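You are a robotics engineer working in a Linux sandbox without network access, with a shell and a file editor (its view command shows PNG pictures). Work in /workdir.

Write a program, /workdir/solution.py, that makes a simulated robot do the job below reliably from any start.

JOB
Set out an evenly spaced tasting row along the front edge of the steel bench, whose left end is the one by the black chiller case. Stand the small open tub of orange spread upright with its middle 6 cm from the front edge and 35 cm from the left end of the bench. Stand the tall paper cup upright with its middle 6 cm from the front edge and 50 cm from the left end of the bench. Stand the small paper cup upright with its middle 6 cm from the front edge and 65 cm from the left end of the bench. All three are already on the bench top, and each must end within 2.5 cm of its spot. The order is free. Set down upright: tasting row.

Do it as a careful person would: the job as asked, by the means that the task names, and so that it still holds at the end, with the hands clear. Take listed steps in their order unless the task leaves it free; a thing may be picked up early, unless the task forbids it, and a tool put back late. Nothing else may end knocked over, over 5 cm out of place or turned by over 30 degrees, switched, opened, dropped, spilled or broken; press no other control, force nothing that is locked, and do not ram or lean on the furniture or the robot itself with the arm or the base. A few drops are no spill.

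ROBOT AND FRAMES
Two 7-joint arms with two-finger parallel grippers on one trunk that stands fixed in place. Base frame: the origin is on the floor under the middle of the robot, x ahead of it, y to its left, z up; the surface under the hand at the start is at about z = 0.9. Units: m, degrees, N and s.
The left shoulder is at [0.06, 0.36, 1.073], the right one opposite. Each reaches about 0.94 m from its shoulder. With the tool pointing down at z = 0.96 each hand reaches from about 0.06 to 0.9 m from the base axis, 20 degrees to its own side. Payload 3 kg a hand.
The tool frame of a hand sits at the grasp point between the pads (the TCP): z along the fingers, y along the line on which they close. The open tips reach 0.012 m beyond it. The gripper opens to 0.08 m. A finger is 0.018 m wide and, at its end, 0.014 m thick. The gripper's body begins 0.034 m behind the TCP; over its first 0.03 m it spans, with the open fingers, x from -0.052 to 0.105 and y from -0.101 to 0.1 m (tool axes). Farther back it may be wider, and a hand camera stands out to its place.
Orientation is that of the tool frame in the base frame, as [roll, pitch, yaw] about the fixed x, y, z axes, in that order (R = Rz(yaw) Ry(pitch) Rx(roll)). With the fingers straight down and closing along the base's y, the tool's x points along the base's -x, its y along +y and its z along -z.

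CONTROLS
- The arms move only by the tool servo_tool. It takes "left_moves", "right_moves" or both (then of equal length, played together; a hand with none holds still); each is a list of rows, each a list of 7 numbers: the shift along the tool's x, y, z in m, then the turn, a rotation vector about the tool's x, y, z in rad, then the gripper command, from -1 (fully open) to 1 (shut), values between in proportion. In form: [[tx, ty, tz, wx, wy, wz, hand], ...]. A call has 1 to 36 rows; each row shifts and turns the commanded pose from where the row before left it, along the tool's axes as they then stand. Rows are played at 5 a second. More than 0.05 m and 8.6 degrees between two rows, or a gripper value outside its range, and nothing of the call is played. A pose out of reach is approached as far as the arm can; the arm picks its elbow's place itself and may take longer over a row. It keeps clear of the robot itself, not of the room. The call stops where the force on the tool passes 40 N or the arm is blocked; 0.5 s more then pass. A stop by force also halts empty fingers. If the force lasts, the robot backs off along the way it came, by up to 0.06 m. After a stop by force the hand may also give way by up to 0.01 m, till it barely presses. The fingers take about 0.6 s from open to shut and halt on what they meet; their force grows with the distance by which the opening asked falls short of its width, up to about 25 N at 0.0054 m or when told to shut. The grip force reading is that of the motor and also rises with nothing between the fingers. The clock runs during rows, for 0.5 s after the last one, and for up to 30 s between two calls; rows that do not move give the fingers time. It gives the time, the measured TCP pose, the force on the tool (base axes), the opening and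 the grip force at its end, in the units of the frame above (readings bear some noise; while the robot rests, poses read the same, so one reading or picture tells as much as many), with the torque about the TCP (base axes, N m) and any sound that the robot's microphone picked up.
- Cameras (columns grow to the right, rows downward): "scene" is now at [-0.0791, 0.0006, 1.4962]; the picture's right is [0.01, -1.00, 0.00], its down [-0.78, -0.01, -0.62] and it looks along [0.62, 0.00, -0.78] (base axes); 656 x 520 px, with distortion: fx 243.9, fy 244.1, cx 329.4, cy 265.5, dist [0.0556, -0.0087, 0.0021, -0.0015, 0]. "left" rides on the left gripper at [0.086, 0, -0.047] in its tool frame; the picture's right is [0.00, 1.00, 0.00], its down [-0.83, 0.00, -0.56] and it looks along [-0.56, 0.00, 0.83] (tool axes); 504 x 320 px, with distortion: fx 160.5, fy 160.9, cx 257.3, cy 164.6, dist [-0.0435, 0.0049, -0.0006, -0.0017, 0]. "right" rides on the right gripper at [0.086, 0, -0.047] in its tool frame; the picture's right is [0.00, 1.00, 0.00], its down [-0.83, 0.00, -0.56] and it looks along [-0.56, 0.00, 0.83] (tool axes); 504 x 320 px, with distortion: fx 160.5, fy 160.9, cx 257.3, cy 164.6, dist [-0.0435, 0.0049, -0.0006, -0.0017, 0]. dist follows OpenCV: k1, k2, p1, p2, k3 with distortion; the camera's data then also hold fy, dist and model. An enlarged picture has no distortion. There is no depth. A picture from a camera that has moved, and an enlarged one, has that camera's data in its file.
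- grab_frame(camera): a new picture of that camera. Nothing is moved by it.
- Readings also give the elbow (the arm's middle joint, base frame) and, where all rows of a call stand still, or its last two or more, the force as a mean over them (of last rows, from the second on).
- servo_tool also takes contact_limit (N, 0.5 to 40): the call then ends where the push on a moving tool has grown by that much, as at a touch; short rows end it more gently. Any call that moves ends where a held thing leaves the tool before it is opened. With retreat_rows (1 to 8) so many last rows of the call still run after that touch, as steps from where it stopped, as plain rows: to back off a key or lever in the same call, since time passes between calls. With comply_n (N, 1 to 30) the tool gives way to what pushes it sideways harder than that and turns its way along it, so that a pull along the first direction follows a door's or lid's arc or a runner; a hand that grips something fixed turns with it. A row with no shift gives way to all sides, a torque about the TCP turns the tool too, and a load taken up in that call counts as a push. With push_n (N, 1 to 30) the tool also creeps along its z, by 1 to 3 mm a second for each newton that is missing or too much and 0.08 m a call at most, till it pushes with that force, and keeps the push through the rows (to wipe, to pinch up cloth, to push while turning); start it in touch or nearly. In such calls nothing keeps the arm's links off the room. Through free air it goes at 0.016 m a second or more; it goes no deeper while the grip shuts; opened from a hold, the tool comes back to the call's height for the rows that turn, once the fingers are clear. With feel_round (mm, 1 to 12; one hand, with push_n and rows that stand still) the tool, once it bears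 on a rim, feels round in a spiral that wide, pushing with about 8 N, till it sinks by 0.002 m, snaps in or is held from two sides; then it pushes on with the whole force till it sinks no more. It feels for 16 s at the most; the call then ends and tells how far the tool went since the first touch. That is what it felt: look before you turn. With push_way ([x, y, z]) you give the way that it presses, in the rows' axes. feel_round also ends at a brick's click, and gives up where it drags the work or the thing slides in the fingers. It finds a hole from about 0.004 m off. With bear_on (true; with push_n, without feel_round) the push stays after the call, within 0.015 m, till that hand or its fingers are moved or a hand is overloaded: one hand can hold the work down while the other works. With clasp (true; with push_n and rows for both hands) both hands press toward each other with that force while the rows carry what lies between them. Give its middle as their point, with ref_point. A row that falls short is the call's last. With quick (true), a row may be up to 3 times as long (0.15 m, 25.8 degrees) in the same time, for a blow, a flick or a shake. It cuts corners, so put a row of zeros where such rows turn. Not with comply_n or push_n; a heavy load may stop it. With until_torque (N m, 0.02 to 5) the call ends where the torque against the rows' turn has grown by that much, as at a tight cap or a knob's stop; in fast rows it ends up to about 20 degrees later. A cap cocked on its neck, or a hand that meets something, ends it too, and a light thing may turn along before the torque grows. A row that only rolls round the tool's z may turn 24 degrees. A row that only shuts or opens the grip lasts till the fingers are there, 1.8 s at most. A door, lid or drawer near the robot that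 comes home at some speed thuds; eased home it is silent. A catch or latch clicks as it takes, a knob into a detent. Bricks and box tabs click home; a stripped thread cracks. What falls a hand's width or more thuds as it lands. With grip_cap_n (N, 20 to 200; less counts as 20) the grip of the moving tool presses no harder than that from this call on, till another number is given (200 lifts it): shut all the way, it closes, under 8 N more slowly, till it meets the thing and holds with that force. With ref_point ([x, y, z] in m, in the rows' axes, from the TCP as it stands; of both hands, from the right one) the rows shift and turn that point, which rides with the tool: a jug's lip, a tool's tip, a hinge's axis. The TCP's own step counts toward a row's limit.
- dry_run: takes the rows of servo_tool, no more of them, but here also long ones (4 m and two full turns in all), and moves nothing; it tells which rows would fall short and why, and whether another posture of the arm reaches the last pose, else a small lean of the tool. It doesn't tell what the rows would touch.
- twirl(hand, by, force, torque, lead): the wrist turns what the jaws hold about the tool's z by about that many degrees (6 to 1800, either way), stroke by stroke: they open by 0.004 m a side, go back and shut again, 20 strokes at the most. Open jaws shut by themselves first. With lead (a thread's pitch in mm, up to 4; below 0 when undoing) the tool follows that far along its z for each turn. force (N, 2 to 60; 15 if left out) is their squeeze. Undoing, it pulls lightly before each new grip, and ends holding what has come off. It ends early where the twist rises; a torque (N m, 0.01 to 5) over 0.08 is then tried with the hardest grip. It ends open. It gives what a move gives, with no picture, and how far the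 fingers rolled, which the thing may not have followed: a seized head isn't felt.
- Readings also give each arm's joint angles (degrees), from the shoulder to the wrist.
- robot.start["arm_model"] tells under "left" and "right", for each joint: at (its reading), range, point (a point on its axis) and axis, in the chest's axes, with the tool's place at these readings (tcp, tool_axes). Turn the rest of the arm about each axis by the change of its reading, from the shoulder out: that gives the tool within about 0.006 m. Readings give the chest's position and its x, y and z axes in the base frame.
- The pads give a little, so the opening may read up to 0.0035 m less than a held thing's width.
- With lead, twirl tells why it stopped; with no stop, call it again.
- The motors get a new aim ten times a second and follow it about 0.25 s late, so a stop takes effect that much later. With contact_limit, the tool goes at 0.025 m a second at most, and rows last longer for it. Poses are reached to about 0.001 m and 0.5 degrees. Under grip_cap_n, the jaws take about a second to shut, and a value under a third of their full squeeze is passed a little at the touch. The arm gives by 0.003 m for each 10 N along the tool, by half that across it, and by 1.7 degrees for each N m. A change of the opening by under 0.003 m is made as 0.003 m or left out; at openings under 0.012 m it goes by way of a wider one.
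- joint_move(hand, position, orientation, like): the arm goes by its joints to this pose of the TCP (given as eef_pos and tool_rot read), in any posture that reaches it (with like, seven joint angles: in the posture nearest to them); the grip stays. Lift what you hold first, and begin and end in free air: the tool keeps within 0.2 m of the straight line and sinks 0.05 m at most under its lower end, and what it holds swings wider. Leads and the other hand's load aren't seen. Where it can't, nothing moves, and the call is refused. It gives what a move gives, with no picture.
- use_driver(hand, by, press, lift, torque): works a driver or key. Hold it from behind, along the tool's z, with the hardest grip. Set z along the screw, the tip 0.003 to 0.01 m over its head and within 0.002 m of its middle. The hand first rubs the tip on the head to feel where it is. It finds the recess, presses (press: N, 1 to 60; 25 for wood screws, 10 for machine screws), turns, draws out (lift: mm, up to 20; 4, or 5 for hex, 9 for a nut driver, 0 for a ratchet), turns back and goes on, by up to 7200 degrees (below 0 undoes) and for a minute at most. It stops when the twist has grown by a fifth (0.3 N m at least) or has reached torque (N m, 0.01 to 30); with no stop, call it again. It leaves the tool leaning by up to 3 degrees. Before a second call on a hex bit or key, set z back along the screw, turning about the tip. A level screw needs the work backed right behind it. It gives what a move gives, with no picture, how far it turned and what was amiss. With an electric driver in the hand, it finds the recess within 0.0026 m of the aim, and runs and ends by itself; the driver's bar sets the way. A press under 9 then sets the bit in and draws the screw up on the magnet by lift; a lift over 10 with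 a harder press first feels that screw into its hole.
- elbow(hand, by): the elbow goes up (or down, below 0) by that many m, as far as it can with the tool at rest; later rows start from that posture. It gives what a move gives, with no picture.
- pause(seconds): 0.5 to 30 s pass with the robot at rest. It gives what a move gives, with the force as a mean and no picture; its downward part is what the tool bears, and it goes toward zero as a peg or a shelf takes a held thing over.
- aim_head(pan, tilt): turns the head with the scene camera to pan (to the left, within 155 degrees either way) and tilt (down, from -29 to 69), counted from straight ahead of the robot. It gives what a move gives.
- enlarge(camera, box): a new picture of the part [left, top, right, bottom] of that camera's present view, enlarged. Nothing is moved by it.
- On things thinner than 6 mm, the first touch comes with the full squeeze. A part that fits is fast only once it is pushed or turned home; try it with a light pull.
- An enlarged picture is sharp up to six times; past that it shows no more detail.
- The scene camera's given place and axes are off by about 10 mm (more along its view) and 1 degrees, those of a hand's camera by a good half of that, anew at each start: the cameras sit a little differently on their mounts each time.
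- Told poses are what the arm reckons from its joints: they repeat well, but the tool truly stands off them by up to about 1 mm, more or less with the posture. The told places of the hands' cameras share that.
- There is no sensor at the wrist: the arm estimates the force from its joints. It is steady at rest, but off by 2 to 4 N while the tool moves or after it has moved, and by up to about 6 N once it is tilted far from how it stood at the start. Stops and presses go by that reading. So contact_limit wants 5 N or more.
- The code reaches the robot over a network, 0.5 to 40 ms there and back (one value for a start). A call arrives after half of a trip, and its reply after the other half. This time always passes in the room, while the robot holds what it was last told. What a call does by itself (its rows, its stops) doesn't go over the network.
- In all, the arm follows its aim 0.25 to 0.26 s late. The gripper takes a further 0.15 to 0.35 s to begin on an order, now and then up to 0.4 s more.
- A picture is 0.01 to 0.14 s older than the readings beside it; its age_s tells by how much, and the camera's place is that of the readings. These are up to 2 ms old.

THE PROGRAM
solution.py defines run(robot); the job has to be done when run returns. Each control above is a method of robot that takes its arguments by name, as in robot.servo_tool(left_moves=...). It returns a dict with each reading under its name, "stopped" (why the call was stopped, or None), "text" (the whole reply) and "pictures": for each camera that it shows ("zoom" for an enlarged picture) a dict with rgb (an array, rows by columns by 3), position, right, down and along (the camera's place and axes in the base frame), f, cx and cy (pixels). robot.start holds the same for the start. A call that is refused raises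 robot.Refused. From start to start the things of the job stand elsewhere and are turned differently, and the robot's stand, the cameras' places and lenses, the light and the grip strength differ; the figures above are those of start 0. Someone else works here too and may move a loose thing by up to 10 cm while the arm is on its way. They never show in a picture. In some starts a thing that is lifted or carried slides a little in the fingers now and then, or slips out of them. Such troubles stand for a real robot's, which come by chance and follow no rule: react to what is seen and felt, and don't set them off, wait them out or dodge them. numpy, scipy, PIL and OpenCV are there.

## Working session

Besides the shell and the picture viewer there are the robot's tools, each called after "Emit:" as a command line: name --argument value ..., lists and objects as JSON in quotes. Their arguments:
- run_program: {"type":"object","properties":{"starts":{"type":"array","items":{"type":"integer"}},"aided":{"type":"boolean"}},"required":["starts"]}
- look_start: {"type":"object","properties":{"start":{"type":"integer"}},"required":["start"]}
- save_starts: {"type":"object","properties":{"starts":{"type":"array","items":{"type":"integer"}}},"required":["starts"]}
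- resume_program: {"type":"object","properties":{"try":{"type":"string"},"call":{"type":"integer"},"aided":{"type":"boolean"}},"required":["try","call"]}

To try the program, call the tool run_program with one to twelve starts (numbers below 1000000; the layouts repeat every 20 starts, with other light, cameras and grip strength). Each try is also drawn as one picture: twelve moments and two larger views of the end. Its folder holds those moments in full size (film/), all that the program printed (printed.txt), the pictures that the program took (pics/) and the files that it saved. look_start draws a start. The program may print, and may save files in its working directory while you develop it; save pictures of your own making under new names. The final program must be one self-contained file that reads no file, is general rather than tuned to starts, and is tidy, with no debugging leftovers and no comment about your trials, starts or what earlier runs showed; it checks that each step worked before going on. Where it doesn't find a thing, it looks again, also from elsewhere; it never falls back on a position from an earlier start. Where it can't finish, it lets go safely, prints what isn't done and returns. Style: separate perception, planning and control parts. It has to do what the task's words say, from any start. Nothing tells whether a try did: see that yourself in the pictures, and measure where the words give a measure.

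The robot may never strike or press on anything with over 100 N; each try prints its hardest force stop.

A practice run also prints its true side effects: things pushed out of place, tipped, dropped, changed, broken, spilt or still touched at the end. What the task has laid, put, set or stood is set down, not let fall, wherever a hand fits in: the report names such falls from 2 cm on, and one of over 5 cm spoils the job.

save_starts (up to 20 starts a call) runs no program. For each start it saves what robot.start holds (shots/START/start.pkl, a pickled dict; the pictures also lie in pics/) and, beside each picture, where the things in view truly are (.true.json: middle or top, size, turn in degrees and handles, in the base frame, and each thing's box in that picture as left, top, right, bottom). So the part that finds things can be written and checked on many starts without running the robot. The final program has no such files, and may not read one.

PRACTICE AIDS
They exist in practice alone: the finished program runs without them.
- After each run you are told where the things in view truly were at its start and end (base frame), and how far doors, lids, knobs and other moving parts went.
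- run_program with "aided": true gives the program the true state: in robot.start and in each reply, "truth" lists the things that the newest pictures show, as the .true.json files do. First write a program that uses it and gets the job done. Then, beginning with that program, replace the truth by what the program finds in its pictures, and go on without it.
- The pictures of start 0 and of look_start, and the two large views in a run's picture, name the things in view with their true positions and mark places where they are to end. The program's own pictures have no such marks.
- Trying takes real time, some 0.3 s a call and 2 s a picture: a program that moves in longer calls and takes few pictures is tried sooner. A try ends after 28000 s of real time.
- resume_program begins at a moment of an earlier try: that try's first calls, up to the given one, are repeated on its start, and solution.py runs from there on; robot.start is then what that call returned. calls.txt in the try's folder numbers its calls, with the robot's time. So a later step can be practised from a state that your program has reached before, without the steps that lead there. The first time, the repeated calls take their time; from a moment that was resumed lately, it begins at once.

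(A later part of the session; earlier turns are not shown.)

```bash
cd /workdir && wc -l dev/*.py && cat dev/main.py
```

```text
   22 dev/e1.py
   36 dev/e2.py
   61 dev/e3.py
   22 dev/e4.py
   12 dev/e5.py
   81 dev/lib0.py
   55 dev/m2.py
   28 dev/m3.py
  751 dev/main.py
   24 dev/meas.py
   15 dev/mont.py
   24 dev/off.py
   13 dev/show.py
    9 dev/showlog.py
 1153 total
"""Sets out a tasting row along the front edge of the steel bench.

The tub and the two cups are round and open, and two of them are wider than the
jaws. So each is pinched by its wall, carried just above the top, set down by
touch and then measured again. All lengths are in m, all angles in degrees.
"""
from dataclasses import dataclass
from typing import NamedTuple

import cv2
import numpy as np
from scipy import ndimage, optimize, signal
from scipy.spatial.transform import Rotation


# ------------------------------------------------------------------ the job

@dataclass(frozen=True)
class Thing:
    name: str
    hand: str
    from_left: float    # its spot, from the bench's left end
    is_cup: bool
    height: float
    radius: float       # outside, at the rim
    foot_radius: float
    ring_height: float  # the circle it is measured by: a cup's rim, the spread's surface
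    ring_radius: float
    bite: float         # how far the fingertips go below the rim; they stay above the spread
    lean: float         # of the tool, so that the pinched thing hangs upright


THINGS = (
    Thing("tub of spread", "left", 0.35, False, 0.041, 0.050, 0.044, 0.0320, 0.0478, 0.0073, 8.0),
    Thing("tall paper cup", "right", 0.50, True, 0.112, 0.045, 0.029, 0.1105, 0.0442, 0.020, 9.0),
    Thing("small paper cup", "right", 0.65, True, 0.070, 0.0325, 0.0215, 0.0685, 0.0318, 0.020, 10.0),
)
FROM_FRONT = 0.06
ON_SPOT = 0.012         # a thing measured farther than this from its spot is moved again
NOMINAL_TOP = 0.9
UP = np.array([0.0, 0.0, 1.0])


class Trouble(Exception):
    """A step that cannot be done."""


def unit(angle):
    """Level direction(s) at that angle from the base's x."""
    angle = np.radians(angle)
    return np.stack([np.cos(angle), np.sin(angle)], axis=-1)


def at_height(xy, z):
    xy = np.asarray(xy, float)
    return np.concatenate([xy, np.full(xy.shape[:-1] + (1,), z)], axis=-1)


def distance(a, b):
    return np.linalg.norm(np.subtract(a, b), axis=-1)


# --------------------------------------------------------------- perception

class View:
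    """A picture with its camera; mount corrects the camera's given place and axes."""

    def __init__(self, picture, mount=(0.0,) * 6):
        self.picture = picture
        self.rgb = np.asarray(picture["rgb"])
        self.size = np.array(self.rgb.shape[1::-1])
        axes = np.array([picture["right"], picture["down"], picture["along"]], float)
        self.origin = np.asarray(picture["position"], float) + np.asarray(mount[:3]) @ axes
        self.axes = Rotation.from_rotvec(np.array(mount[3:])).as_matrix().T @ axes
        self.focal = np.array([picture["f"], picture.get("fy", picture["f"])], float)
        self.middle = np.array([picture["cx"], picture["cy"]], float)
        self.dist = picture.get("dist", (0.0,) * 5)

    def pixels(self, points):
        """Where the points show; NaN for those far off to the side or behind."""
        local = (points - self.origin) @ self.axes.T
        ahead = local[..., 2] > 0.4 * np.linalg.norm(local, axis=-1)
        depth = np.where(ahead, local[..., 2], np.nan)
        x, y = local[..., 0] / depth, local[..., 1] / depth
        k1, k2, p1, p2, k3 = self.dist
        r2 = x * x + y * y
        gain = 1 + r2 * (k1 + r2 * (k2 + r2 * k3))
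        bent = np.stack([x * gain + 2 * p1 * x * y + p2 * (r2 + 2 * x * x),
                         y * gain + 2 * p2 * x * y + p1 * (r2 + 2 * y * y)], axis=-1)
        return bent * self.focal + self.middle

    def sample(self, image, points):
        """Values of a one-channel image at the points; NaN outside the picture."""
        pixels = np.nan_to_num(self.pixels(points), nan=-9.0)
        return ndimage.map_coordinates(image, [pixels[..., 1], pixels[..., 0]], order=1, cval=np.nan)

    def on_plane(self, pixels, z):
        """Where the rays of an enlarged (undistorted) picture meet the level plane at z."""
        rays = at_height((pixels - self.middle) / self.focal, 1.0) @ self.axes
        return self.origin[:2] + rays[:, :2] * ((z - self.origin[2]) / rays[:, 2:])

    def box_round(self, centre, z, radius):
        """The part of the picture that holds a level circle, or None if little of it shows."""
        pixels = self.pixels(at_height(centre + radius * unit(np.arange(0, 360, 10)), z))
        if np.mean(np.all((pixels >= 0) & (pixels < self.size), axis=1)) < 0.4:
            return None
        low = np.maximum(np.nanmin(pixels, axis=0), 0)
        high = np.minimum(np.nanmax(pixels, axis=0), self.size)
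        return [int(v) for v in (*low, *high)] if min(high - low) >= 12 else None


def tan_map(rgb):
    """How much each pixel has the colour of the spread and of the cups' sleeves, 0 to 1."""
    image = cv2.GaussianBlur(rgb.astype(np.float32), (0, 0), 0.6) + 2
    cast = np.median((image / image.mean(axis=2, keepdims=True))[::3, ::3].reshape(-1, 3), axis=0)
    hue, saturation, value = cv2.split(cv2.cvtColor(image / cast / 255, cv2.COLOR_RGB2HSV))
    return (np.interp(hue, [16, 22, 38, 46], [0, 1, 1, 0])
            * np.interp(saturation, [0.12, 0.28], [0, 1])
            * np.interp(value, [0.05, 0.10], [0, 1]))


def colour_match(view, thing, places, top):
    """How well the picture's colours fit the thing standing upright at each place, up to 1."""
    tan = tan_map(view.rgb)
    to_camera = view.origin[:2] - places
    facing = np.degrees(np.arctan2(to_camera[:, 1], to_camera[:, 0]))

    def share(level, radius, angles):
        xy = places[:, None] + radius * unit(facing[:, None] + np.asarray(angles))
        return np.nan_to_num(view.sample(tan, at_height(xy, top + level))).mean(axis=1)

    def wall(part, angles, off=0.0):
        radius = thing.foot_radius + part * (thing.radius - thing.foot_radius)
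        return share(part * thing.height, radius + off, angles)

    around = np.arange(0, 360, 45)
    if not thing.is_cup:
        inside = sum(share(thing.ring_height, k * thing.ring_radius, around) for k in (0.3, 0.8)) / 2
        return inside - share(thing.ring_height, 1.3 * thing.ring_radius, around)
    front, sides = np.linspace(-55, 55, 5), (-90, 90)
    sleeve = (wall(0.28, front) + wall(0.68, front)) / 2
    mouth = share(thing.height, 0.7 * thing.radius, around)
    beside = (wall(0.28, sides, 0.012) + wall(0.68, sides, 0.012)) / 2
    return sleeve - 0.3 * wall(0.48, front) - 0.7 * mouth - 0.4 * beside


def likely_places(view, thing, top, count=3):
    """The places on the bench where the colours suggest the thing, best first."""
    x, y = np.meshgrid(np.arange(0.2, 1.0, 0.006), np.arange(-0.75, 0.7, 0.006))
    places = np.column_stack([x.ravel(), y.ravel()])
    score = colour_match(view, thing, places, top)
    found = []
    while len(found) < count and score.max() > 0.25:
        found.append(places[score.argmax()])
        score[distance(places, found[-1]) < 0.05] = 0
    return found


class Ring(NamedTuple):
    centre: np.ndarray
    picture: dict
    pixels: np.ndarray  # points of the ring in that picture


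def trace_ring(view, thing, guess, z, reach):
    """The thing's ring in an enlarged picture, at height z and within reach of guess, or None."""
    cell = 0.0005
    half = int((thing.ring_radius + reach + 0.008) / cell)
    steps = np.arange(-half, half + 1) * cell
    offsets = np.stack(np.meshgrid(steps, steps, indexing="ij"), axis=-1)
    grid = at_height(guess + offsets, z)
    red, green, blue = cv2.split(view.rgb.astype(np.float32) + 8)
    if thing.is_cup:
        plane = view.sample(np.log(red + green + blue), grid)
        strength = (ndimage.gaussian_filter(plane, 1.2) - ndimage.gaussian_filter(plane, 3.0)) / 0.02
    else:
        plane = view.sample(np.log(red / blue), grid)
        strength = ndimage.gaussian_gradient_magnitude(plane, 1.5) / 0.04
    strength = np.nan_to_num(strength)

    spokes = unit(np.arange(0, 360, 4))
    from_guess = np.linalg.norm(offsets, axis=-1)
    best = (-np.inf, None, None)
    for radius in thing.ring_radius * np.linspace(0.94, 1.06, 7):
        kernel = np.exp(-((from_guess - radius) / 0.0007) ** 2)
        votes = signal.fftconvolve(np.clip(strength, -1, 1), kernel / kernel.sum(), mode="same")
        votes[from_guess > reach] = -np.inf
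        if votes.max() > best[0]:
            best = (votes.max(), offsets.reshape(-1, 2)[votes.argmax()], radius)
    _, centre, radius = best

    radii = radius + np.linspace(-0.002, 0.002, 21)
    probes = centre + spokes[:, None] * radii[:, None]
    profile = ndimage.map_coordinates(strength, np.moveaxis(probes / cell + half, -1, 0), order=1)
    points = probes[np.arange(len(spokes)), profile.argmax(axis=1)][profile.max(axis=1) > 0.4]
    if len(points) < 0.5 * len(spokes):
        return None
    fit = optimize.least_squares(lambda p: distance(points, p[:2]) - p[2], [*centre, radius],
                                 loss="cauchy", f_scale=0.0004)
    points = points[np.abs(fit.fun) < 0.0008]
    if len(points) < 0.5 * len(spokes):
        return None
    return Ring(guess + fit.x[:2], view.picture, view.pixels(at_height(guess + points, z)))


def fit_mount(rings, thing, top):
    """The camera correction and the centre that make views of one ring agree, or None."""
    def misfit(p):
        errors = [distance(View(ring.picture, p[:6]).on_plane(ring.pixels, top + thing.ring_height),
                           p[6:8]) - p[8] for ring in rings]
        return np.concatenate([e / 0.001 for e in errors] + [p[:3] / 0.006, p[3:6] / 0.01])

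    fit = optimize.least_squares(misfit, [0.0] * 6 + [*rings[0].centre, thing.ring_radius], x_scale=0.01)
    agree = np.std(fit.fun[:-6]) < 0.7 and np.abs(fit.fun[-6:]).max() < 5
    return (fit.x[:6], fit.x[6:8]) if agree else None


def first_edge(view, start, outward, turns, span, reach, top):
    """The first long straight edge met on the way outward from start, in the top's plane.

    Returns a point on it and its outward angle (outward plus one of turns), or None.
    """
    shade = np.log(view.rgb.mean(axis=2) + 10)
    out = np.arange(0, reach, 0.002)
    side = np.linspace(*span, 128)

    def profile_at(angle):
        xy = start + out[:, None, None] * unit(angle) + side[:, None] * unit(angle + 90)
        strips = view.sample(shade, at_height(xy, top)).reshape(len(out), 16, -1).mean(axis=2)
        slope = np.ma.masked_invalid(np.abs(np.gradient(strips, axis=0)))
        return np.where(slope.count(axis=1) >= 8, np.ma.median(slope, axis=1).filled(np.nan), np.nan)

    def sharpest(angles):
        return max(angles, key=lambda angle: np.nansum(profile_at(angle) ** 2))

    angle = outward
    if len(turns):
        angle = sharpest(sharpest(outward + turns) + np.linspace(-0.6, 0.6, 9))
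    profile = profile_at(angle)
    if np.isnan(profile).all():
        return None
    least = max(0.015, 4 * np.nanpercentile(profile, 25))
    peaks, _ = signal.find_peaks(np.nan_to_num(profile), height=least, prominence=0.5 * least)
    return (start + out[peaks[0]] * unit(angle), angle) if len(peaks) else None


class Bench(NamedTuple):
    corner: np.ndarray  # front left
    inward: float       # angle of the direction from the front edge to the back

    def point(self, from_front, from_left):
        return self.corner + from_front * unit(self.inward) + from_left * unit(self.inward - 90)

    def spot(self, thing):
        return self.point(FROM_FRONT, thing.from_left)


def find_bench(view, places, top):
    """The bench's front left corner, sought outward from the things that stand on it."""
    front_x, left_y = np.min(places, axis=0)[0] - 0.015, np.max(places, axis=0)[1]
    front = first_edge(view, np.array([front_x, left_y - 0.1]), 180, np.arange(-10, 11),
                       (-0.25, 0.25), 0.45, top)
    if front is None:
        return None
    point, outward = front
    end = first_edge(view, point, outward - 90, (), (-0.25, -0.02), 0.9, top)
    return None if end is None else Bench(end[0], outward - 180)


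def agreed_bench(benches):
    """The mean of the most sightings that put the row in the same place; two at least."""
    rows = np.array([[bench.spot(thing) for thing in THINGS] for bench in benches])
    groups = [np.flatnonzero(distance(rows, row).max(axis=1) < 0.008) for row in rows]
    group = max(groups, key=len, default=())
    if len(group) < 2 or 2 * len(group) <= len(benches):
        return None
    return Bench(np.mean([benches[i].corner for i in group], axis=0),
                 np.mean([benches[i].inward for i in group]))


class Camera:
    """One of the robot's cameras, with the correction found for its mount."""

    def __init__(self, robot, name):
        self.robot, self.name = robot, name
        self.mount = np.zeros(6)

    def view(self):
        return View(self.robot.grab_frame(camera=self.name)["pictures"][self.name], self.mount)

    def enlarged(self, box):
        return View(self.robot.enlarge(camera=self.name, box=box)["pictures"]["zoom"], self.mount)

    def ring_near(self, view, thing, guess, top, reach):
        """Traces the thing's ring near guess; view is this camera's picture from where it is."""
        z = top + thing.ring_height
        box = view.box_round(guess, z, thing.ring_radius + reach + 0.008)
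        return None if box is None else trace_ring(self.enlarged(box), thing, guess, z, reach)

    def search(self, view, thing, top):
        """The thing's ring anywhere in view, where its colours and its size both fit, or None."""
        for guess in likely_places(view, thing, top):
            ring = self.ring_near(view, thing, guess, top, 0.02)
            if ring is not None and colour_match(view, thing, ring.centre[None], top)[0] > 0.15:
                return ring
        return None


# ----------------------------------------------------------------- planning

TIP = 0.012             # from the TCP to the fingertips
BODY_BACK = 0.034       # from the TCP back to the gripper's body
BODY_X, BODY_Y = (-0.052, 0.105), (-0.101, 0.101)
WALL_INSET = 0.0022     # from a rim's outside to the middle of its wall
LIFT = 0.015
TRAVEL_HEIGHT = 0.18    # of the TCP over the top: clear of all that stands loose on it
MARGIN = 0.015
OUTSIDE = {"left": 1, "right": -1}
FINGERS_DOWN = np.diag([-1.0, 1.0, -1.0])


class Pose(NamedTuple):
    position: np.ndarray
    rotation: np.ndarray

    def raised(self, height):
        return Pose(self.position + height * UP, self.rotation)

    def backed(self, length):
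        return Pose(self.position - length * self.rotation[:, 2], self.rotation)


def down_pose(xy, z, yaw=0.0):
    return Pose(at_height(xy, z), Rotation.from_euler("z", yaw, degrees=True).as_matrix() @ FINGERS_DOWN)


def park_pose(hand, top):
    return down_pose((0.38, 0.3 * OUTSIDE[hand]), top + 0.34)
< truncated lines 355-411 >
...spot))
        if room <= 0:
            continue
        route = next((r for r in routes
                      if clearance(thing, r, heading, others) >= min(MARGIN, 0.9 * room)), None)
        if route is not None:
            ranked.append((room < MARGIN, Move(heading, route)))
    return [move for _, move in sorted(ranked, key=lambda entry: entry[0])]


# ------------------------------------------------------------------ control

JAWS_OPEN = 0.032
GRIP_CAP = 30
TOUCH = 6
ROW_TIME = 0.2


def rows_between(start, end, shares, grip):
    """Servo rows along the straight way between two poses, cut at these shares of it."""
    turn = Rotation.from_matrix(start.rotation.T @ end.rotation).as_rotvec()
    rows = []
    for before, after in zip(shares, shares[1:]):
        axes = start.rotation @ Rotation.from_rotvec(before * turn).as_matrix()
        shift = axes.T @ (end.position - start.position)
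        rows.append([*((after - before) * np.concatenate([shift, turn])).tolist(), grip])
    return rows


class Arm:
    """One arm; aim is the pose that it was last commanded to."""

    def __init__(self, robot, hand):
        self.robot, self.hand = robot, hand
        self.reading = robot.start
        self.aim = self.measured()
        self.grip = -1.0

    def measured(self):
        rotation = Rotation.from_euler("xyz", self.reading[f"{self.hand}_tool_rot"], degrees=True)
        return Pose(np.array(self.reading[f"{self.hand}_eef_pos"], float), rotation.as_matrix())

    def holds_wall(self):
        return self.grip == 1.0 and self.reading[f"{self.hand}_opening"] > 0.0015

    def _play(self, rows, **options):
        """Plays the rows; False if a call was stopped or fell short."""
        for first in range(0, len(rows), 36):
            self.reading = self.robot.servo_tool(**{f"{self.hand}_moves": rows[first:first + 36]}, **options)
            if self.reading["stopped"] or "out of reach" in self.reading["text"]:
                self.aim = self.measured()
                return False
        return True

    def move(self, pose, speed=0.15, touch=None):
        """Goes straight to the pose, or till it is pushed with touch newtons; True if it got there."""
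        angle = np.degrees(Rotation.from_matrix(self.aim.rotation.T @ pose.rotation).magnitude())
        count = int(max(distance(self.aim.position, pose.position) / (speed * ROW_TIME), angle / 5)) + 1
        shares = np.linspace(0, 1, count + 1)
        if touch is None:
            shares = (1 - np.cos(np.pi * shares)) / 2
        rows = rows_between(self.aim, pose, [*shares, 1.0], self.grip)
        self.aim = pose
        if not self._play(rows, **({} if touch is None else {"contact_limit": touch})):
            return False
        if distance(self.measured().position, pose.position) > 0.008:
            self.aim = self.measured()
            return False
        return True

    def reaches(self, poses):
        rows = [row for start, end in zip([self.aim] + poses, poses)
                for row in rows_between(start, end, [0, 0.5, 1], self.grip)]
        return "fall short" not in self.robot.dry_run(**{f"{self.hand}_moves": rows})["text"]

    def set_jaws(self, opening):
        self.grip = 1.0 - opening / 0.04
        self._play([[0.0] * 6 + [self.grip]] * 5, grip_cap_n=GRIP_CAP)

    def trim_height(self):
        """Takes out what the tool's measured height is off from its aim."""
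        wanted = self.aim
        error = wanted.position[2] - self.measured().position[2]
        if 0.0005 < abs(error) < 0.003:
            self.move(wanted.raised(error))

    def rise_to(self, z):
        """Draws the tool back along its fingers till it is at z or higher."""
        if self.aim.position[2] < z - 0.001:
            self.move(self.aim.backed((z - self.aim.position[2]) / -self.aim.rotation[2, 2]), 0.08)

    def travel(self, pose, top):
        """Goes over the things to a pose at travel height or above."""
        self.rise_to(top + TRAVEL_HEIGHT)
        if self.aim.position[2] < top + TRAVEL_HEIGHT - 0.02:
            raise Trouble(f"the {self.hand} hand cannot rise")
        arrived = self.move(pose)
        if self.reading["stopped"]:
            raise Trouble(f"the {self.hand} hand was stopped on its way")
        return arrived

    def feel_down(self, lowest):
        """Sinks slowly till it touches twice at one height; False if it got to lowest instead."""
        last = np.inf
        while not self.move(self.aim.raised(lowest - self.aim.position[2]), 0.008, TOUCH):
            if last - self.aim.position[2] < 0.001:
                return True
            last = self.aim.position[2]
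            if last - lowest < 0.003:
                return True
        return False


# ------------------------------------------------------------- the sequence

class TastingRow:
    def __init__(self, robot):
        self.robot = robot
        self.arms = {hand: Arm(robot, hand) for hand in OUTSIDE}
        self.cameras = {name: Camera(robot, name) for name in ("left", "right", "scene")}
        self.top = NOMINAL_TOP
        self.bench = None
        self.places = {}
        self.failed_headings = {thing: [] for thing in THINGS}

    def unfinished(self):
        return [thing for thing in THINGS if self.bench is None or thing not in self.places
                or distance(self.places[thing], self.bench.spot(thing)) > ON_SPOT]

    def park(self, hand):
        pose = park_pose(hand, self.top)
        if distance(self.arms[hand].aim.position, pose.position) > 0.01:
            self.arms[hand].travel(pose, self.top)

    def working_arm(self, hand):
        """That hand's arm, with the other one out of its way."""
        self.park("left" if hand == "right" else "right")
        return self.arms[hand]

    def scene_guesses(self, thing):
        """Rough places of the thing as the head sees it with both hands parked."""
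        for hand in self.arms:
            self.park(hand)
        camera = self.cameras["scene"]
        for pan in (0, 20, -20):
            self.robot.aim_head(pan=pan, tilt=42)
            view = camera.enlarged([180, 150, 476, 385])
            yield from likely_places(view, thing, self.top, 2)

    def find(self, thing, guess=None):
        """Measures where the thing stands upright, looking from more places till it shows."""
        arm, camera = self.working_arm(thing.hand), self.cameras[thing.hand]

        def poses():
            yield None
            if guess is not None:
                yield from look_poses(thing, guess, self.top)[::-1]
            for place in self.scene_guesses(thing):
                yield from look_poses(thing, place, self.top)[::2]

        self.places.pop(thing, None)
        for pose in poses():
            if pose is not None:
                arm.travel(pose, self.top)
            ring = camera.search(camera.view(), thing, self.top)
            if ring is not None:
                self.places[thing] = ring.centre
                return
        raise Trouble(f"the {thing.name} is not seen standing upright")

    def calibrate(self, thing):
        """Corrects a hand camera's mount from views of one thing."""
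        camera = self.cameras[thing.hand]
        for _ in range(4):
            rings = []
            for pose in look_poses(thing, self.places[thing], self.top):
                self.working_arm(thing.hand).travel(pose, self.top)
                rings.append(camera.ring_near(camera.view(), thing, self.places[thing], self.top, 0.03))
            rings = [ring for ring in rings if ring is not None]
            fit = fit_mount(rings, thing, self.top) if len(rings) >= 3 else None
            if fit is not None:
                camera.mount, self.places[thing] = fit
                return
            self.find(thing, self.places[thing])
        raise Trouble(f"the views of the {thing.name} do not agree")

    def sight_bench(self):
        return find_bench(self.cameras["left"].view(), list(self.places.values()), self.top)

    def first_sight_of_bench(self):
        park = park_pose("left", self.top).position
        for back, aside, yaw in ((0, 0, 0), (0.06, -0.05, 0), (-0.08, 0.04, 40), (0, 0, -60)):
            pose = down_pose(park[:2] + (-back, aside), park[2], yaw)
            self.working_arm("left").travel(pose, self.top)
            bench = self.sight_bench()
            if bench is not None:
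                return bench
        raise Trouble("the bench's front left corner is not seen")

    def feel_top(self, bench):
        """Touches the bench at a free place for the height of its top."""
        arm = self.working_arm("left")
        free = max((bench.point(0.07, v) for v in (0.22, 0.32, 0.42)),
                   key=lambda xy: distance(list(self.places.values()), xy).min())
        arm.travel(down_pose(free, self.top + TRAVEL_HEIGHT, bench.inward - 90), self.top)
        arm.set_jaws(JAWS_OPEN)
        arm.move(arm.aim.raised(TIP + 0.03 - TRAVEL_HEIGHT), 0.025, TOUCH)
        if not arm.feel_down(self.top + TIP - 0.03):
            raise Trouble("the bench's top is not felt")
        self.top = arm.measured().position[2] - TIP

    def measure_bench(self, rough):
        sightings = []
        for pose in bench_poses(rough, self.top):
            self.working_arm("left").travel(pose, self.top)
            bench = self.sight_bench()
            sightings += [] if bench is None else [bench]
            self.bench = agreed_bench(sightings)
            if self.bench is not None:
                return
        raise Trouble("the views of the bench's edges do not agree")

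    def survey(self):
        for hand in self.arms:
            self.park(hand)
        for thing in THINGS:
            self.find(thing)
        rough = self.first_sight_of_bench()
        self.feel_top(rough)
        tub, tall_cup, small_cup = THINGS
        self.calibrate(tub)
        self.measure_bench(rough)
        self.calibrate(tall_cup)
        self.find(small_cup, self.places[small_cup])

    def stands_still(self, thing, within):
        """Looks again from where the hand is; True if the thing is where it was thought to be."""
        camera, before = self.cameras[thing.hand], self.places[thing]
        ring = camera.ring_near(camera.view(), thing, before, self.top, 0.015)
        if ring is None:
            return False
        self.places[thing] = ring.centre
        return distance(ring.centre, before) < within

    def choose_move(self, thing):
        """The best move that the arm reaches, or None."""
        arm, tried = self.arms[thing.hand], self.failed_headings[thing]
        moves = possible_moves(thing, self.places, self.bench)
        for move in sorted(moves, key=lambda m: tried.count(m.heading) // 2):
            poses = [pinch_pose(thing, centre, move.heading, self.top) for centre in move.route]
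            if arm.reaches([self.above(poses[0])] + [pose.raised(-0.01) for pose in poses]):
                return move
        return None

    def above(self, pose):
        return pose.backed((self.top + TRAVEL_HEIGHT - pose.position[2]) / -pose.rotation[2, 2])

    def pinch(self, thing, heading):
        """Closes the jaws on the wall, if the thing is seen to stay put; True if they hold it."""
        arm = self.arms[thing.hand]

        def target():
            return pinch_pose(thing, self.places[thing], heading, self.top)

        if arm.grip == 1.0 or arm.grip == -1.0:
            arm.set_jaws(JAWS_OPEN)
        if not (arm.travel(self.above(target()), self.top) and self.stands_still(thing, 0.015)):
            return False
        if not arm.move(target().backed(thing.bite + 0.015), 0.025, TOUCH + 2):
            self.failed_headings[thing].append(heading)
            return False
        if not self.stands_still(thing, 0.005):
            return False
        self.robot.pause(seconds=0.5)
        if not self.stands_still(thing, 0.0015):
            return False
        if not arm.move(target(), 0.025, TOUCH):
            self.failed_headings[thing].append(heading)
            return False
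        arm.trim_height()
        if not self.stands_still(thing, 0.005):
            return False
        arm.set_jaws(0.0)
        if not arm.holds_wall():
            self.failed_headings[thing].append(heading)
        return arm.holds_wall()

    def carry(self, thing, move):
        """Lifts the thing and takes it along the route, for as long as it is held."""
        arm = self.arms[thing.hand]
        legs = [(arm.aim.raised(LIFT), 0.02)]
        legs += [(pinch_pose(thing, centre, move.heading, self.top).raised(LIFT), 0.05)
                 for centre in move.route[1:]]
        for pose, speed in legs:
            if not (arm.move(pose, speed) and arm.holds_wall()):
                return

    def let_go(self, arm, rest_z):
        """Sets down what the arm holds, whose tool is at rest_z when it stands, and draws back."""
        if arm.holds_wall():
            arm.feel_down(rest_z - 0.001)
            arm.set_jaws(JAWS_OPEN)
        arm.rise_to(self.top + TRAVEL_HEIGHT)

    def transfer(self, thing, move):
        """One try at taking the thing to its spot; ends by measuring where it stands."""
        arm = self.arms[thing.hand]
        held = pinch_pose(thing, np.zeros(2), move.heading, self.top).position
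        guess = self.places[thing]
        try:
            if self.pinch(thing, move.heading):
                del self.places[thing]
                self.carry(thing, move)
                guess = arm.aim.position[:2] - held[:2]
        finally:
            self.let_go(arm, held[2])
        self.find(thing, guess)

    def move_next(self):
        for thing in self.unfinished():
            self.working_arm(thing.hand)
            move = self.choose_move(thing)
            if move is not None:
                return self.transfer(thing, move)
        raise Trouble("there is no free way to a spot")

    def check_all(self):
        for thing in THINGS[::-1]:
            place = self.places[thing]
            self.working_arm(thing.hand).travel(look_poses(thing, place, self.top)[-1], self.top)
            if not self.stands_still(thing, 0.015):
                self.find(thing, place)

    def do(self):
        self.survey()
        for _ in range(30):
            if self.unfinished():
                self.move_next()
            if not self.unfinished():
                self.check_all()
                if not self.unfinished():
                    return
        raise Trouble("too many tries")


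def run(robot):
    job = TastingRow(robot)
    for step in (job.do, lambda: job.park("left"), lambda: job.park("right")):
        try:
            step()
        except (Trouble, robot.Refused) as trouble:
            print(f"Stopped: {trouble}.")
    left_over = job.unfinished()
    for thing in left_over:
        print(f"Not done: the {thing.name} is not confirmed upright on its spot.")
    if not left_over:
        print("The tasting row is set out.")
```

```bash
cd /workdir && cat dev/off.py dev/m2.py dev/lib0.py dev/show.py dev/showlog.py; ls runs
```

```text
import sys,pickle,time;sys.path.insert(0,'dev')
import numpy as np, main as M
N=dict(zip(['pimento spread tub','paper cup','used tasting cup'],M.THINGS))
def tr(e,n):
    for t in e['truth']:
        if t['name']==n: return np.array(t.get('centre',t.get('top')))
for s in (1,2,5,9):
    L=pickle.load(open(f'runs/005_start{s}/log.pkl','rb')); print('==',s)
    mount={'scene':np.zeros(6)}
    for h,n in (('left','pimento spread tub'),('right','paper cup')):
        rings=[M.trace_ring(M.View(e['pic']),N[n],tr(e,n)[:2]+0.01,0.9+N[n].ring_height,0.025) for e in L if e['cam']==h and e['tag'].startswith('calz')]
        f=M.fit_mount(rings,N[n],0.9); mount[h]=f[0]; print(h,[len(r.pixels) for r in rings],(f[0][:3]*1e3).round(1),((f[1]-tr(L[0],n)[:2])*1e3).round(1))
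    b=tr(L[0],'packing bench'); cor=np.array([b[0]-0.405,b[1]+0.98]); pl=[tr(L[0],n)[:2] for n in N]
    for e in L:
        v=M.View(e['pic'],mount[e['cam']]); tag=e['tag']
        if tag in('survey','surveyz','final','cal0','cal3') or tag.startswith(('hover ','after')):
            out=[]
            for n,t in N.items():
                if tr(e,n) is None or (tag[:5] in('hover','after') and n not in tag) or (e['cam']!='scene' and e['cam']!=t.hand): continue
                t0=time.time(); c=M.likely_places(v,t,0.9); sc=M.colour_match(v,t,np.array(c),0.9) if c else []
                out.append(n[:3]+' '+' '.join(f'{M.distance(p,tr(e,n)[:2])*1e3:.0f}/{q:.2f}' for p,q in zip(c,sc)))
            print('  ',tag[:9],e['cam'],' | '.join(out))
        if e['cam']=='left' and tag in('survey','edge1','cal1'):
            t0=time.time(); B=M.find_bench(v,pl,0.9); print('   bench',tag,B and (((B.corner-cor)*1e3).round(1),round(B.inward,2)),round(time.time()-t0,2))
import sys;sys.path.insert(0,'dev')
from lib0 import *
from scipy.optimize import least_squares
from scipy import ndimage as ndi
T,A,B='pimento spread tub','paper cup','used tasting cup'
def corr(e,x):
    c=Cam(e['pic']); c.pos=c.pos+c.R.T@x[:3]; c.R=Rot.from_rotvec(x[3:6]).as_matrix().T@c.R; return c
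def samp(img,uv): return ndi.map_coordinates(img,[uv[...,1],uv[...,0]],order=1,mode='nearest')
def trace(e,cen,z,r,kind,x=np.zeros(6)):
    c=corr(e,x); im=c.rgb.astype(np.float32)
    f=(im[...,0]-im[...,2]) if kind=='disc' else im.mean(2)
    f=cv2.GaussianBlur(f,(0,0),1)
    a=np.linspace(0,2*np.pi,90,endpoint=False); d=np.c_[np.cos(a),np.sin(a)]
    def resp(cen,rho):
        def at(rr):
            P=cen[...,None,None,:]+d[:,None,:]*rr[None,:,None]; return samp(f,c.proj(np.concatenate([P,np.full(P.shape[:-1]+(1,),z)],-1)))
        if kind=='disc': return at(rho-0.0005)-at(rho+0.0005)
        return at(rho)-0.5*(at(rho-0.0016)+at(rho+0.0016))
    g=np.stack(np.meshgrid(np.arange(-.015,.015,.001),np.arange(-.015,.015,.001)),-1).reshape(-1,2)+cen
    rho=r+np.arange(-.003,.0031,.0005); s=np.clip(resp(g,rho),-8,8).mean(1); i,j=np.unravel_index(s.argmax(),s.shape); cen=g[i]; r=rho[j]
    for it in range(2):
        rho=r+np.arange(-.002,.002,.0001); s=resp(cen,rho); P=cen+d*rho[s.argmax(1)][:,None]
        o=least_squares(lambda q:np.linalg.norm(P-q[:2],axis=1)-q[2],[*cen,r],loss='cauchy',f_scale=0.0003); cen,r=o.x[:2],o.x[2]
    ok=np.abs(o.fun)<0.0007
    return c.proj(np.c_[P,np.full(len(P),z)])[ok],cen,r,ok.mean()
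def tr(e,n):
    for t in e['truth']:
        if t['name']==n: return np.array(t.get('centre',t.get('top')))
def calib(L,h,verbose=True,free=True):
    n,z,r,kind=(T,0.933,0.047,'disc') if h=='left' else (A,1.0105,0.043,'ridge')
    E=[e for e in L if e['cam']==h and e['tag'].startswith('calz')]
    obs=[trace(e,tr(e,n)[:2],z,r,kind) for e in E]
    def res(q):
        out=[(np.linalg.norm(corr(e,q).plane(o[0],q[8])[:,:2]-q[6:8],axis=1)-q[9])/0.001 for e,o in zip(E,obs)]
        return np.concatenate(out+[q[:3]/0.005,q[3:6]/0.01])
    o=least_squares(res,[0]*6+[*tr(E[0],n)[:2],z,r],x_scale=0.01)
    if verbose: print(h,'mount',(o.x[:3]*1e3).round(1),np.degrees(o.x[3:6]).round(2),'err',((o.x[6:8]-tr(E[0],n)[:2])*1e3).round(1),'z,r',o.x[8:].round(4),'rms',o.fun.std().round(2),'inl',[round(b[3],2) for b in obs],'raw',[np.linalg.norm(b[1]-tr(E[0],n)[:2]).round(4) for b in obs])
    return o.x[:6]
def ortho(c,x0,x1,y0,y1,z=0.9,res=0.001):
    X,Y=np.meshgrid(np.arange(x1,x0,-res),np.arange(y1,y0,-res),indexing='ij')
    uv=c.proj(np.stack([X,Y,np.full_like(X,z)],-1)).astype(np.float32)
    return cv2.remap(c.rgb,uv[...,0],uv[...,1],cv2.INTER_CUBIC)
if __name__=='__main__':
  ims=[]
  for s in (1,2,5,9):
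    L=pickle.load(open(f'runs/005_start{s}/log.pkl','rb')); print(s)
    M={h:calib(L,h) for h in ('left','right')}
    for e in L:
        if e['tag']=='hoverz '+B: print('  small',[np.round(v,4) for v in trace(e,tr(e,B)[:2],0.9685,0.031,'ridge',M['right'])[1:]],tr(e,B))
    b=tr(L[0],'packing bench'); ex,ey=b[0]-0.405,b[1]+0.98
    for e in L:
        if e['cam']=='left' and e['tag'] in('survey','edge1'):
            im=ortho(corr(e,M['left']),ex-0.04,ex+0.08,ey-0.12,ey+0.04,res=0.0004)[...,::-1].copy()
            cv2.drawMarker(im,(100,200),(0,0,255),cv2.MARKER_CROSS,30); ims.append(im)
  import show; show.mont(ims,4,300,400)
import numpy as np, cv2, pickle, json
_out=[]
def print(*a):
    if __name__=='lib0':
        import builtins; return builtins.print(*a)
    with open('out.txt','a') as f: f.write(' '.join(map(str,a))+'\n')
__all__=['np','cv2','pickle','json','Rot','rot','DOWN','Rz','Ry','Rx','Cam']
from scipy.spatial.transform import Rotation as Rot

def rot(rpy): return Rot.from_euler('xyz', rpy, degrees=True).as_matrix()
DOWN=np.diag([-1.,1,-1])
def Rz(a): return Rot.from_euler('z',a,degrees=True).as_matrix()
def Ry(a): return Rot.from_euler('y',a,degrees=True).as_matrix()
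def Rx(a): return Rot.from_euler('x',a,degrees=True).as_matrix()
class Cam:
    def __init__(s,p):
        s.rgb=p.get('rgb'); s.pos=np.array(p['position'],float)
        R=np.array([p['right'],p['down'],p['along']],float); u,_,v=np.linalg.svd(R); s.R=u@v
        s.K=np.array([[p['f'],0,p['cx']],[0,p.get('fy',p['f']),p['cy']],[0,0,1.]])
        s.dist=np.array(p.get('dist',[0]*5),float)
    def proj(s,P):
        P=np.asarray(P,float); q=(P-s.pos)@s.R.T
        x,y=q[...,0]/q[...,2],q[...,1]/q[...,2]; r2=x*x+y*y; k1,k2,p1,p2,k3=s.dist
        g=1+k1*r2+k2*r2**2+k3*r2**3
        return np.stack([s.K[0,0]*(x*g+2*p1*x*y+p2*(r2+2*x*x))+s.K[0,2], s.K[1,1]*(y*g+p1*(r2+2*y*y)+2*p2*x*y)+s.K[1,2]],-1)
    def ray(s,uv):
        uv=np.asarray(uv,float).reshape(-1,1,2)
        n=cv2.undistortPointsIter(uv,s.K,s.dist,None,None,(3,50,1e-9)).reshape(-1,2) if hasattr(cv2,'undistortPointsIter') else cv2.undistortPoints(uv,s.K,s.dist,criteria=(3,50,1e-9)).reshape(-1,2)
        return np.c_[n,np.ones(len(n))]@s.R
    def plane(s,uv,z):
        d=s.ray(uv); return s.pos+d*((z-s.pos[2])/d[:,2])[:,None]
class Bot:
    def __init__(s,robot):
        s.r=robot; s.s=dict(robot.start); s.g={'left':-1.,'right':-1.}; s.cmd={h:s.pose(h) for h in ('left','right')}; s.log=[]
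    def up(s,rep):
        s.s.update(rep); s.last=rep; return rep
    def pose(s,h): return np.array(s.s[h+'_eef_pos']),rot(s.s[h+'_tool_rot'])
    def rows(s,h,p,R,n=None,step=0.04,ang=7,g=None,frm=None):
        p0,R0=frm or s.cmd[h]; p=np.array(p,float); R=R0 if R is None else R
        w=Rot.from_matrix(R0.T@R).as_rotvec()
        if n is None: n=int(max(1,np.ceil(np.linalg.norm(p-p0)/step),np.ceil(np.degrees(np.linalg.norm(w))/ang)))
        if g is not None: s.g[h]=g
        out=[];Rc=R0
        for i in range(n):
            out.append([*map(float,Rc.T@(p-p0)/n),*map(float,w/n),s.g[h]]); Rc=Rc@Rot.from_rotvec(w/n).as_matrix()
        return out
    def go(s,h,p,R=None,step=0.04,g=None,n=None,**kw):
        rows=s.rows(h,p,R,step=step,g=g,n=n)
        while rows:
            rep=s.up(s.r.servo_tool(**{h+'_moves':rows[:36]},**kw)); rows=rows[36:]
            if rep['stopped']: break
        s.cmd[h]=s.pose(h) if rep['stopped'] else (np.array(p,float),s.cmd[h][1] if R is None else R)
        s.show(h,p); return rep
    def show(s,h,p=None):
        print(f"t={s.s['time']}",h,None if p is None else np.round(p,4),'->',s.s[h+'_eef_pos'],s.s[h+'_tool_rot'],'F',s.s[h+'_force'],'M',s.s[h+'_moment'],'op',s.s[h+'_opening'],s.s[h+'_grip_force'],'q',s.s[h+'_joint angles'],'STOP' if s.s['stopped'] else '',s.s['stopped'] or '')
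    def grip(s,h,g,n=4,**kw):
        s.g[h]=g; rep=s.up(s.r.servo_tool(**{h+'_moves':[[0,0,0,0,0,0,g]]*n},**kw)); s.show(h); return rep
    def zoom(s,cam,P,half):
        c=Cam(s.r.grab_frame(camera=cam)['pictures'][cam]); u,v=c.proj(P)
        H,W=c.rgb.shape[:2]
        return s.r.enlarge(camera=cam,box=[int(max(0,u-half)),int(max(0,v-half)),int(min(W,u+half)),int(min(H,v+half))])
def truth(rep,name):
    t=rep['truth']; t=t['things'] if isinstance(t,dict) else t
    for x in t:
        if x['name']==name: return x

def tell(b,name,cam='scene'):
    t=truth(b.r.grab_frame(camera=cam),name); print('   TRUE',t and (t['name'],t['centre'],t['yaw'],t['tilt'],t['foot_top_z'])); return t
def G(w): return float(1-2*w/0.08)

def snap(b,tag,cam,box=None):
    rep=b.r.grab_frame(camera=cam) if box is None else b.r.enlarge(camera=cam,box=[int(x) for x in box])
    p=rep['pictures'][cam if box is None else 'zoom']
    b.log.append(dict(tag=tag,cam=cam,pic=p,pose=b.pose(cam) if cam!='scene' else None,truth=rep.get('truth')))
    return rep
def zoomat(b,tag,cam,P,rad):
    p0=b.r.start['pictures'][cam]; pos,R=b.pose(cam); ps,Rs=np.array(b.r.start[cam+'_eef_pos']),rot(b.r.start[cam+'_tool_rot'])
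    c=Cam(p0); c.pos=pos+R@Rs.T@(c.pos-ps); c.R=c.R@Rs@R.T
    a=np.linspace(0,6.28,16); uv=c.proj(np.array(P)+rad*np.c_[np.cos(a),np.sin(a),0*a])
    lo=np.maximum(uv.min(0),0); hi=np.minimum(uv.max(0),[504,320])
    return snap(b,tag,cam,[*lo,*hi])
import sys,cv2,numpy as np,glob
def mont(files,nc=2,H=520,W=700,out='dev/a.png'):
    ims=[]
    for f in files:
        a=cv2.imread(f) if isinstance(f,str) else f
        s=min(H/a.shape[0],W/a.shape[1]); a=cv2.resize(a,None,fx=s,fy=s,interpolation=cv2.INTER_CUBIC if s>1 else cv2.INTER_AREA)
        c=np.zeros((H,W,3),np.uint8); c[:min(H,a.shape[0]),:min(W,a.shape[1])]=a[:H,:W]
        if isinstance(f,str): cv2.putText(c,f.split('/')[-1],(5,18),0,0.55,(0,255,255),1)
        ims.append(c)
    while len(ims)%nc: ims.append(np.zeros_like(ims[0]))
    cv2.imwrite(out,np.vstack([np.hstack(ims[i:i+nc]) for i in range(0,len(ims),nc)]))
if __name__=='__main__':
    mont(sys.argv[4:],int(sys.argv[1]),int(sys.argv[3]),int(sys.argv[2]))
import sys,pickle,re,cv2;sys.path.insert(0,'dev')
import show
# usage: showlog.py regex ncols W H runs...
ims=[]
for r in sys.argv[5:]:
    for e in pickle.load(open(r+'/log.pkl','rb')):
        if re.fullmatch(sys.argv[1],e['tag']+':'+e['cam']):
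            a=e['pic']['rgb'][...,::-1].copy(); cv2.putText(a,r.split('start')[-1]+' '+e['tag'],(5,15),0,0.5,(0,0,255),1); ims.append(a)
show.mont(ims,int(sys.argv[2]),int(sys.argv[4]),int(sys.argv[3]))
002_start2
003_start0
004_start0
005_start1
005_start2
005_start5
005_start9
006_start0
007_start2
```

```bash
cd /workdir && sed -n 335,420p dev/main.py
```

```text
def park_pose(hand, top):
    return down_pose((0.38, 0.3 * OUTSIDE[hand]), top + 0.34)


def look_poses(thing, place, top):
    """Poses on the robot's side of place that show it from different angles and heights."""
    side = OUTSIDE[thing.hand]
    return [down_pose((max(place[0] - back, 0.32), place[1] + side * aside), top + height, -side * yaw)
            for back, aside, height, yaw in ((0.09, -0.05, 0.26, 0), (0.08, 0.08, 0.22, 0),
                                             (0.11, 0.06, 0.26, 90), (0.08, -0.04, 0.22, 90))]


def bench_poses(bench, top):
    """Poses of the left hand that show the bench's front left corner."""
    return [down_pose(bench.point(from_front, from_left), top + height, bench.inward + yaw)
            for from_front, from_left, height, yaw in ((0.04, 0.28, 0.32, 0), (0.08, 0.26, 0.28, 30),
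                                                       (0.02, 0.22, 0.26, 0), (0.10, 0.32, 0.34, 60))]


def pinch_pose(thing, centre, heading, top):
    """The tool astride the wall; heading points from the pinch to the thing's centre."""
    angles = [-90 * OUTSIDE[thing.hand], -thing.lean, heading]
    rotation = Rotation.from_euler("zyz", angles, degrees=True).as_matrix() @ FINGERS_DOWN
    rim = at_height(centre - (thing.radius - WALL_INSET) * unit(heading), top + thing.height)
    return Pose(rim + (thing.bite - TIP) * rotation[:, 2], rotation)


def clearance(thing, route, heading, others):
    """The least gap that the held thing and the gripper's body leave to the others on a route."""
    centres = np.concatenate([np.linspace(a, b, 30) for a, b in zip(route, route[1:])])
    held = pinch_pose(thing, np.zeros(2), heading, 0.0)
    underside = held.position[2] + BODY_BACK - BODY_Y[1] * np.sin(np.radians(thing.lean))
    gaps = [np.inf]
    for other, place in others.items():
        gaps.append(distance(centres, place).min() - thing.radius - other.radius)
        if other.height > underside - 0.01:
            local = (place - centres - held.position[:2]) @ held.rotation[:2, :2]
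            nearest = np.clip(local, (BODY_X[0], BODY_Y[0]), (BODY_X[1], BODY_Y[1]))
            gaps.append(distance(local, nearest).min() - other.radius)
    return min(gaps)


class Move(NamedTuple):
    heading: float
    route: list         # of the thing's centre


def possible_moves(thing, places, bench):
    """Ways to take the thing to its spot without touching the others, best first."""
    start, spot = places[thing], bench.spot(thing)
    others = {other: place for other, place in places.items() if other is not thing}
    detours = sorted((bench.point(u, v) for u in np.arange(FROM_FRONT, 0.21, 0.035)
                      for v in np.arange(0.2, 0.95, 0.05)),
                     key=lambda via: distance(start, via) + distance(via, spot))
    routes = [[start, spot]] + [[start, via, spot] for via in detours]
    ranked = []
    for turn in (0, 25, -25, 50, -50, 80, -80):
        heading = bench.inward + turn * OUTSIDE[thing.hand]
        room = min(clearance(thing, [end, end], heading, others) for end in (start, spot))
        if room <= 0:
            continue
        route = next((r for r in routes
                      if clearance(thing, r, heading, others) >= min(MARGIN, 0.9 * room)), None)
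        if route is not None:
            ranked.append((room < MARGIN, Move(heading, route)))
    return [move for _, move in sorted(ranked, key=lambda entry: entry[0])]


# ------------------------------------------------------------------ control

JAWS_OPEN = 0.032
GRIP_CAP = 30
TOUCH = 6
ROW_TIME = 0.2


def rows_between(start, end, shares, grip):
    """Servo rows along the straight way between two poses, cut at these shares of it."""
    turn = Rotation.from_matrix(start.rotation.T @ end.rotation).as_rotvec()
    rows = []
    for before, after in zip(shares, shares[1:]):
        axes = start.rotation @ Rotation.from_rotvec(before * turn).as_matrix()
        shift = axes.T @ (end.position - start.position)
        rows.append([*((after - before) * np.concatenate([shift, turn])).tolist(), grip])
```

```bash
cd /workdir && python3 dev/showlog.py '(calz.|hoverz.*cup):right' 6 300 300 runs/005_start1 runs/005_start2 runs/005_start5 runs/005_start9
```

```text
(no output)
```

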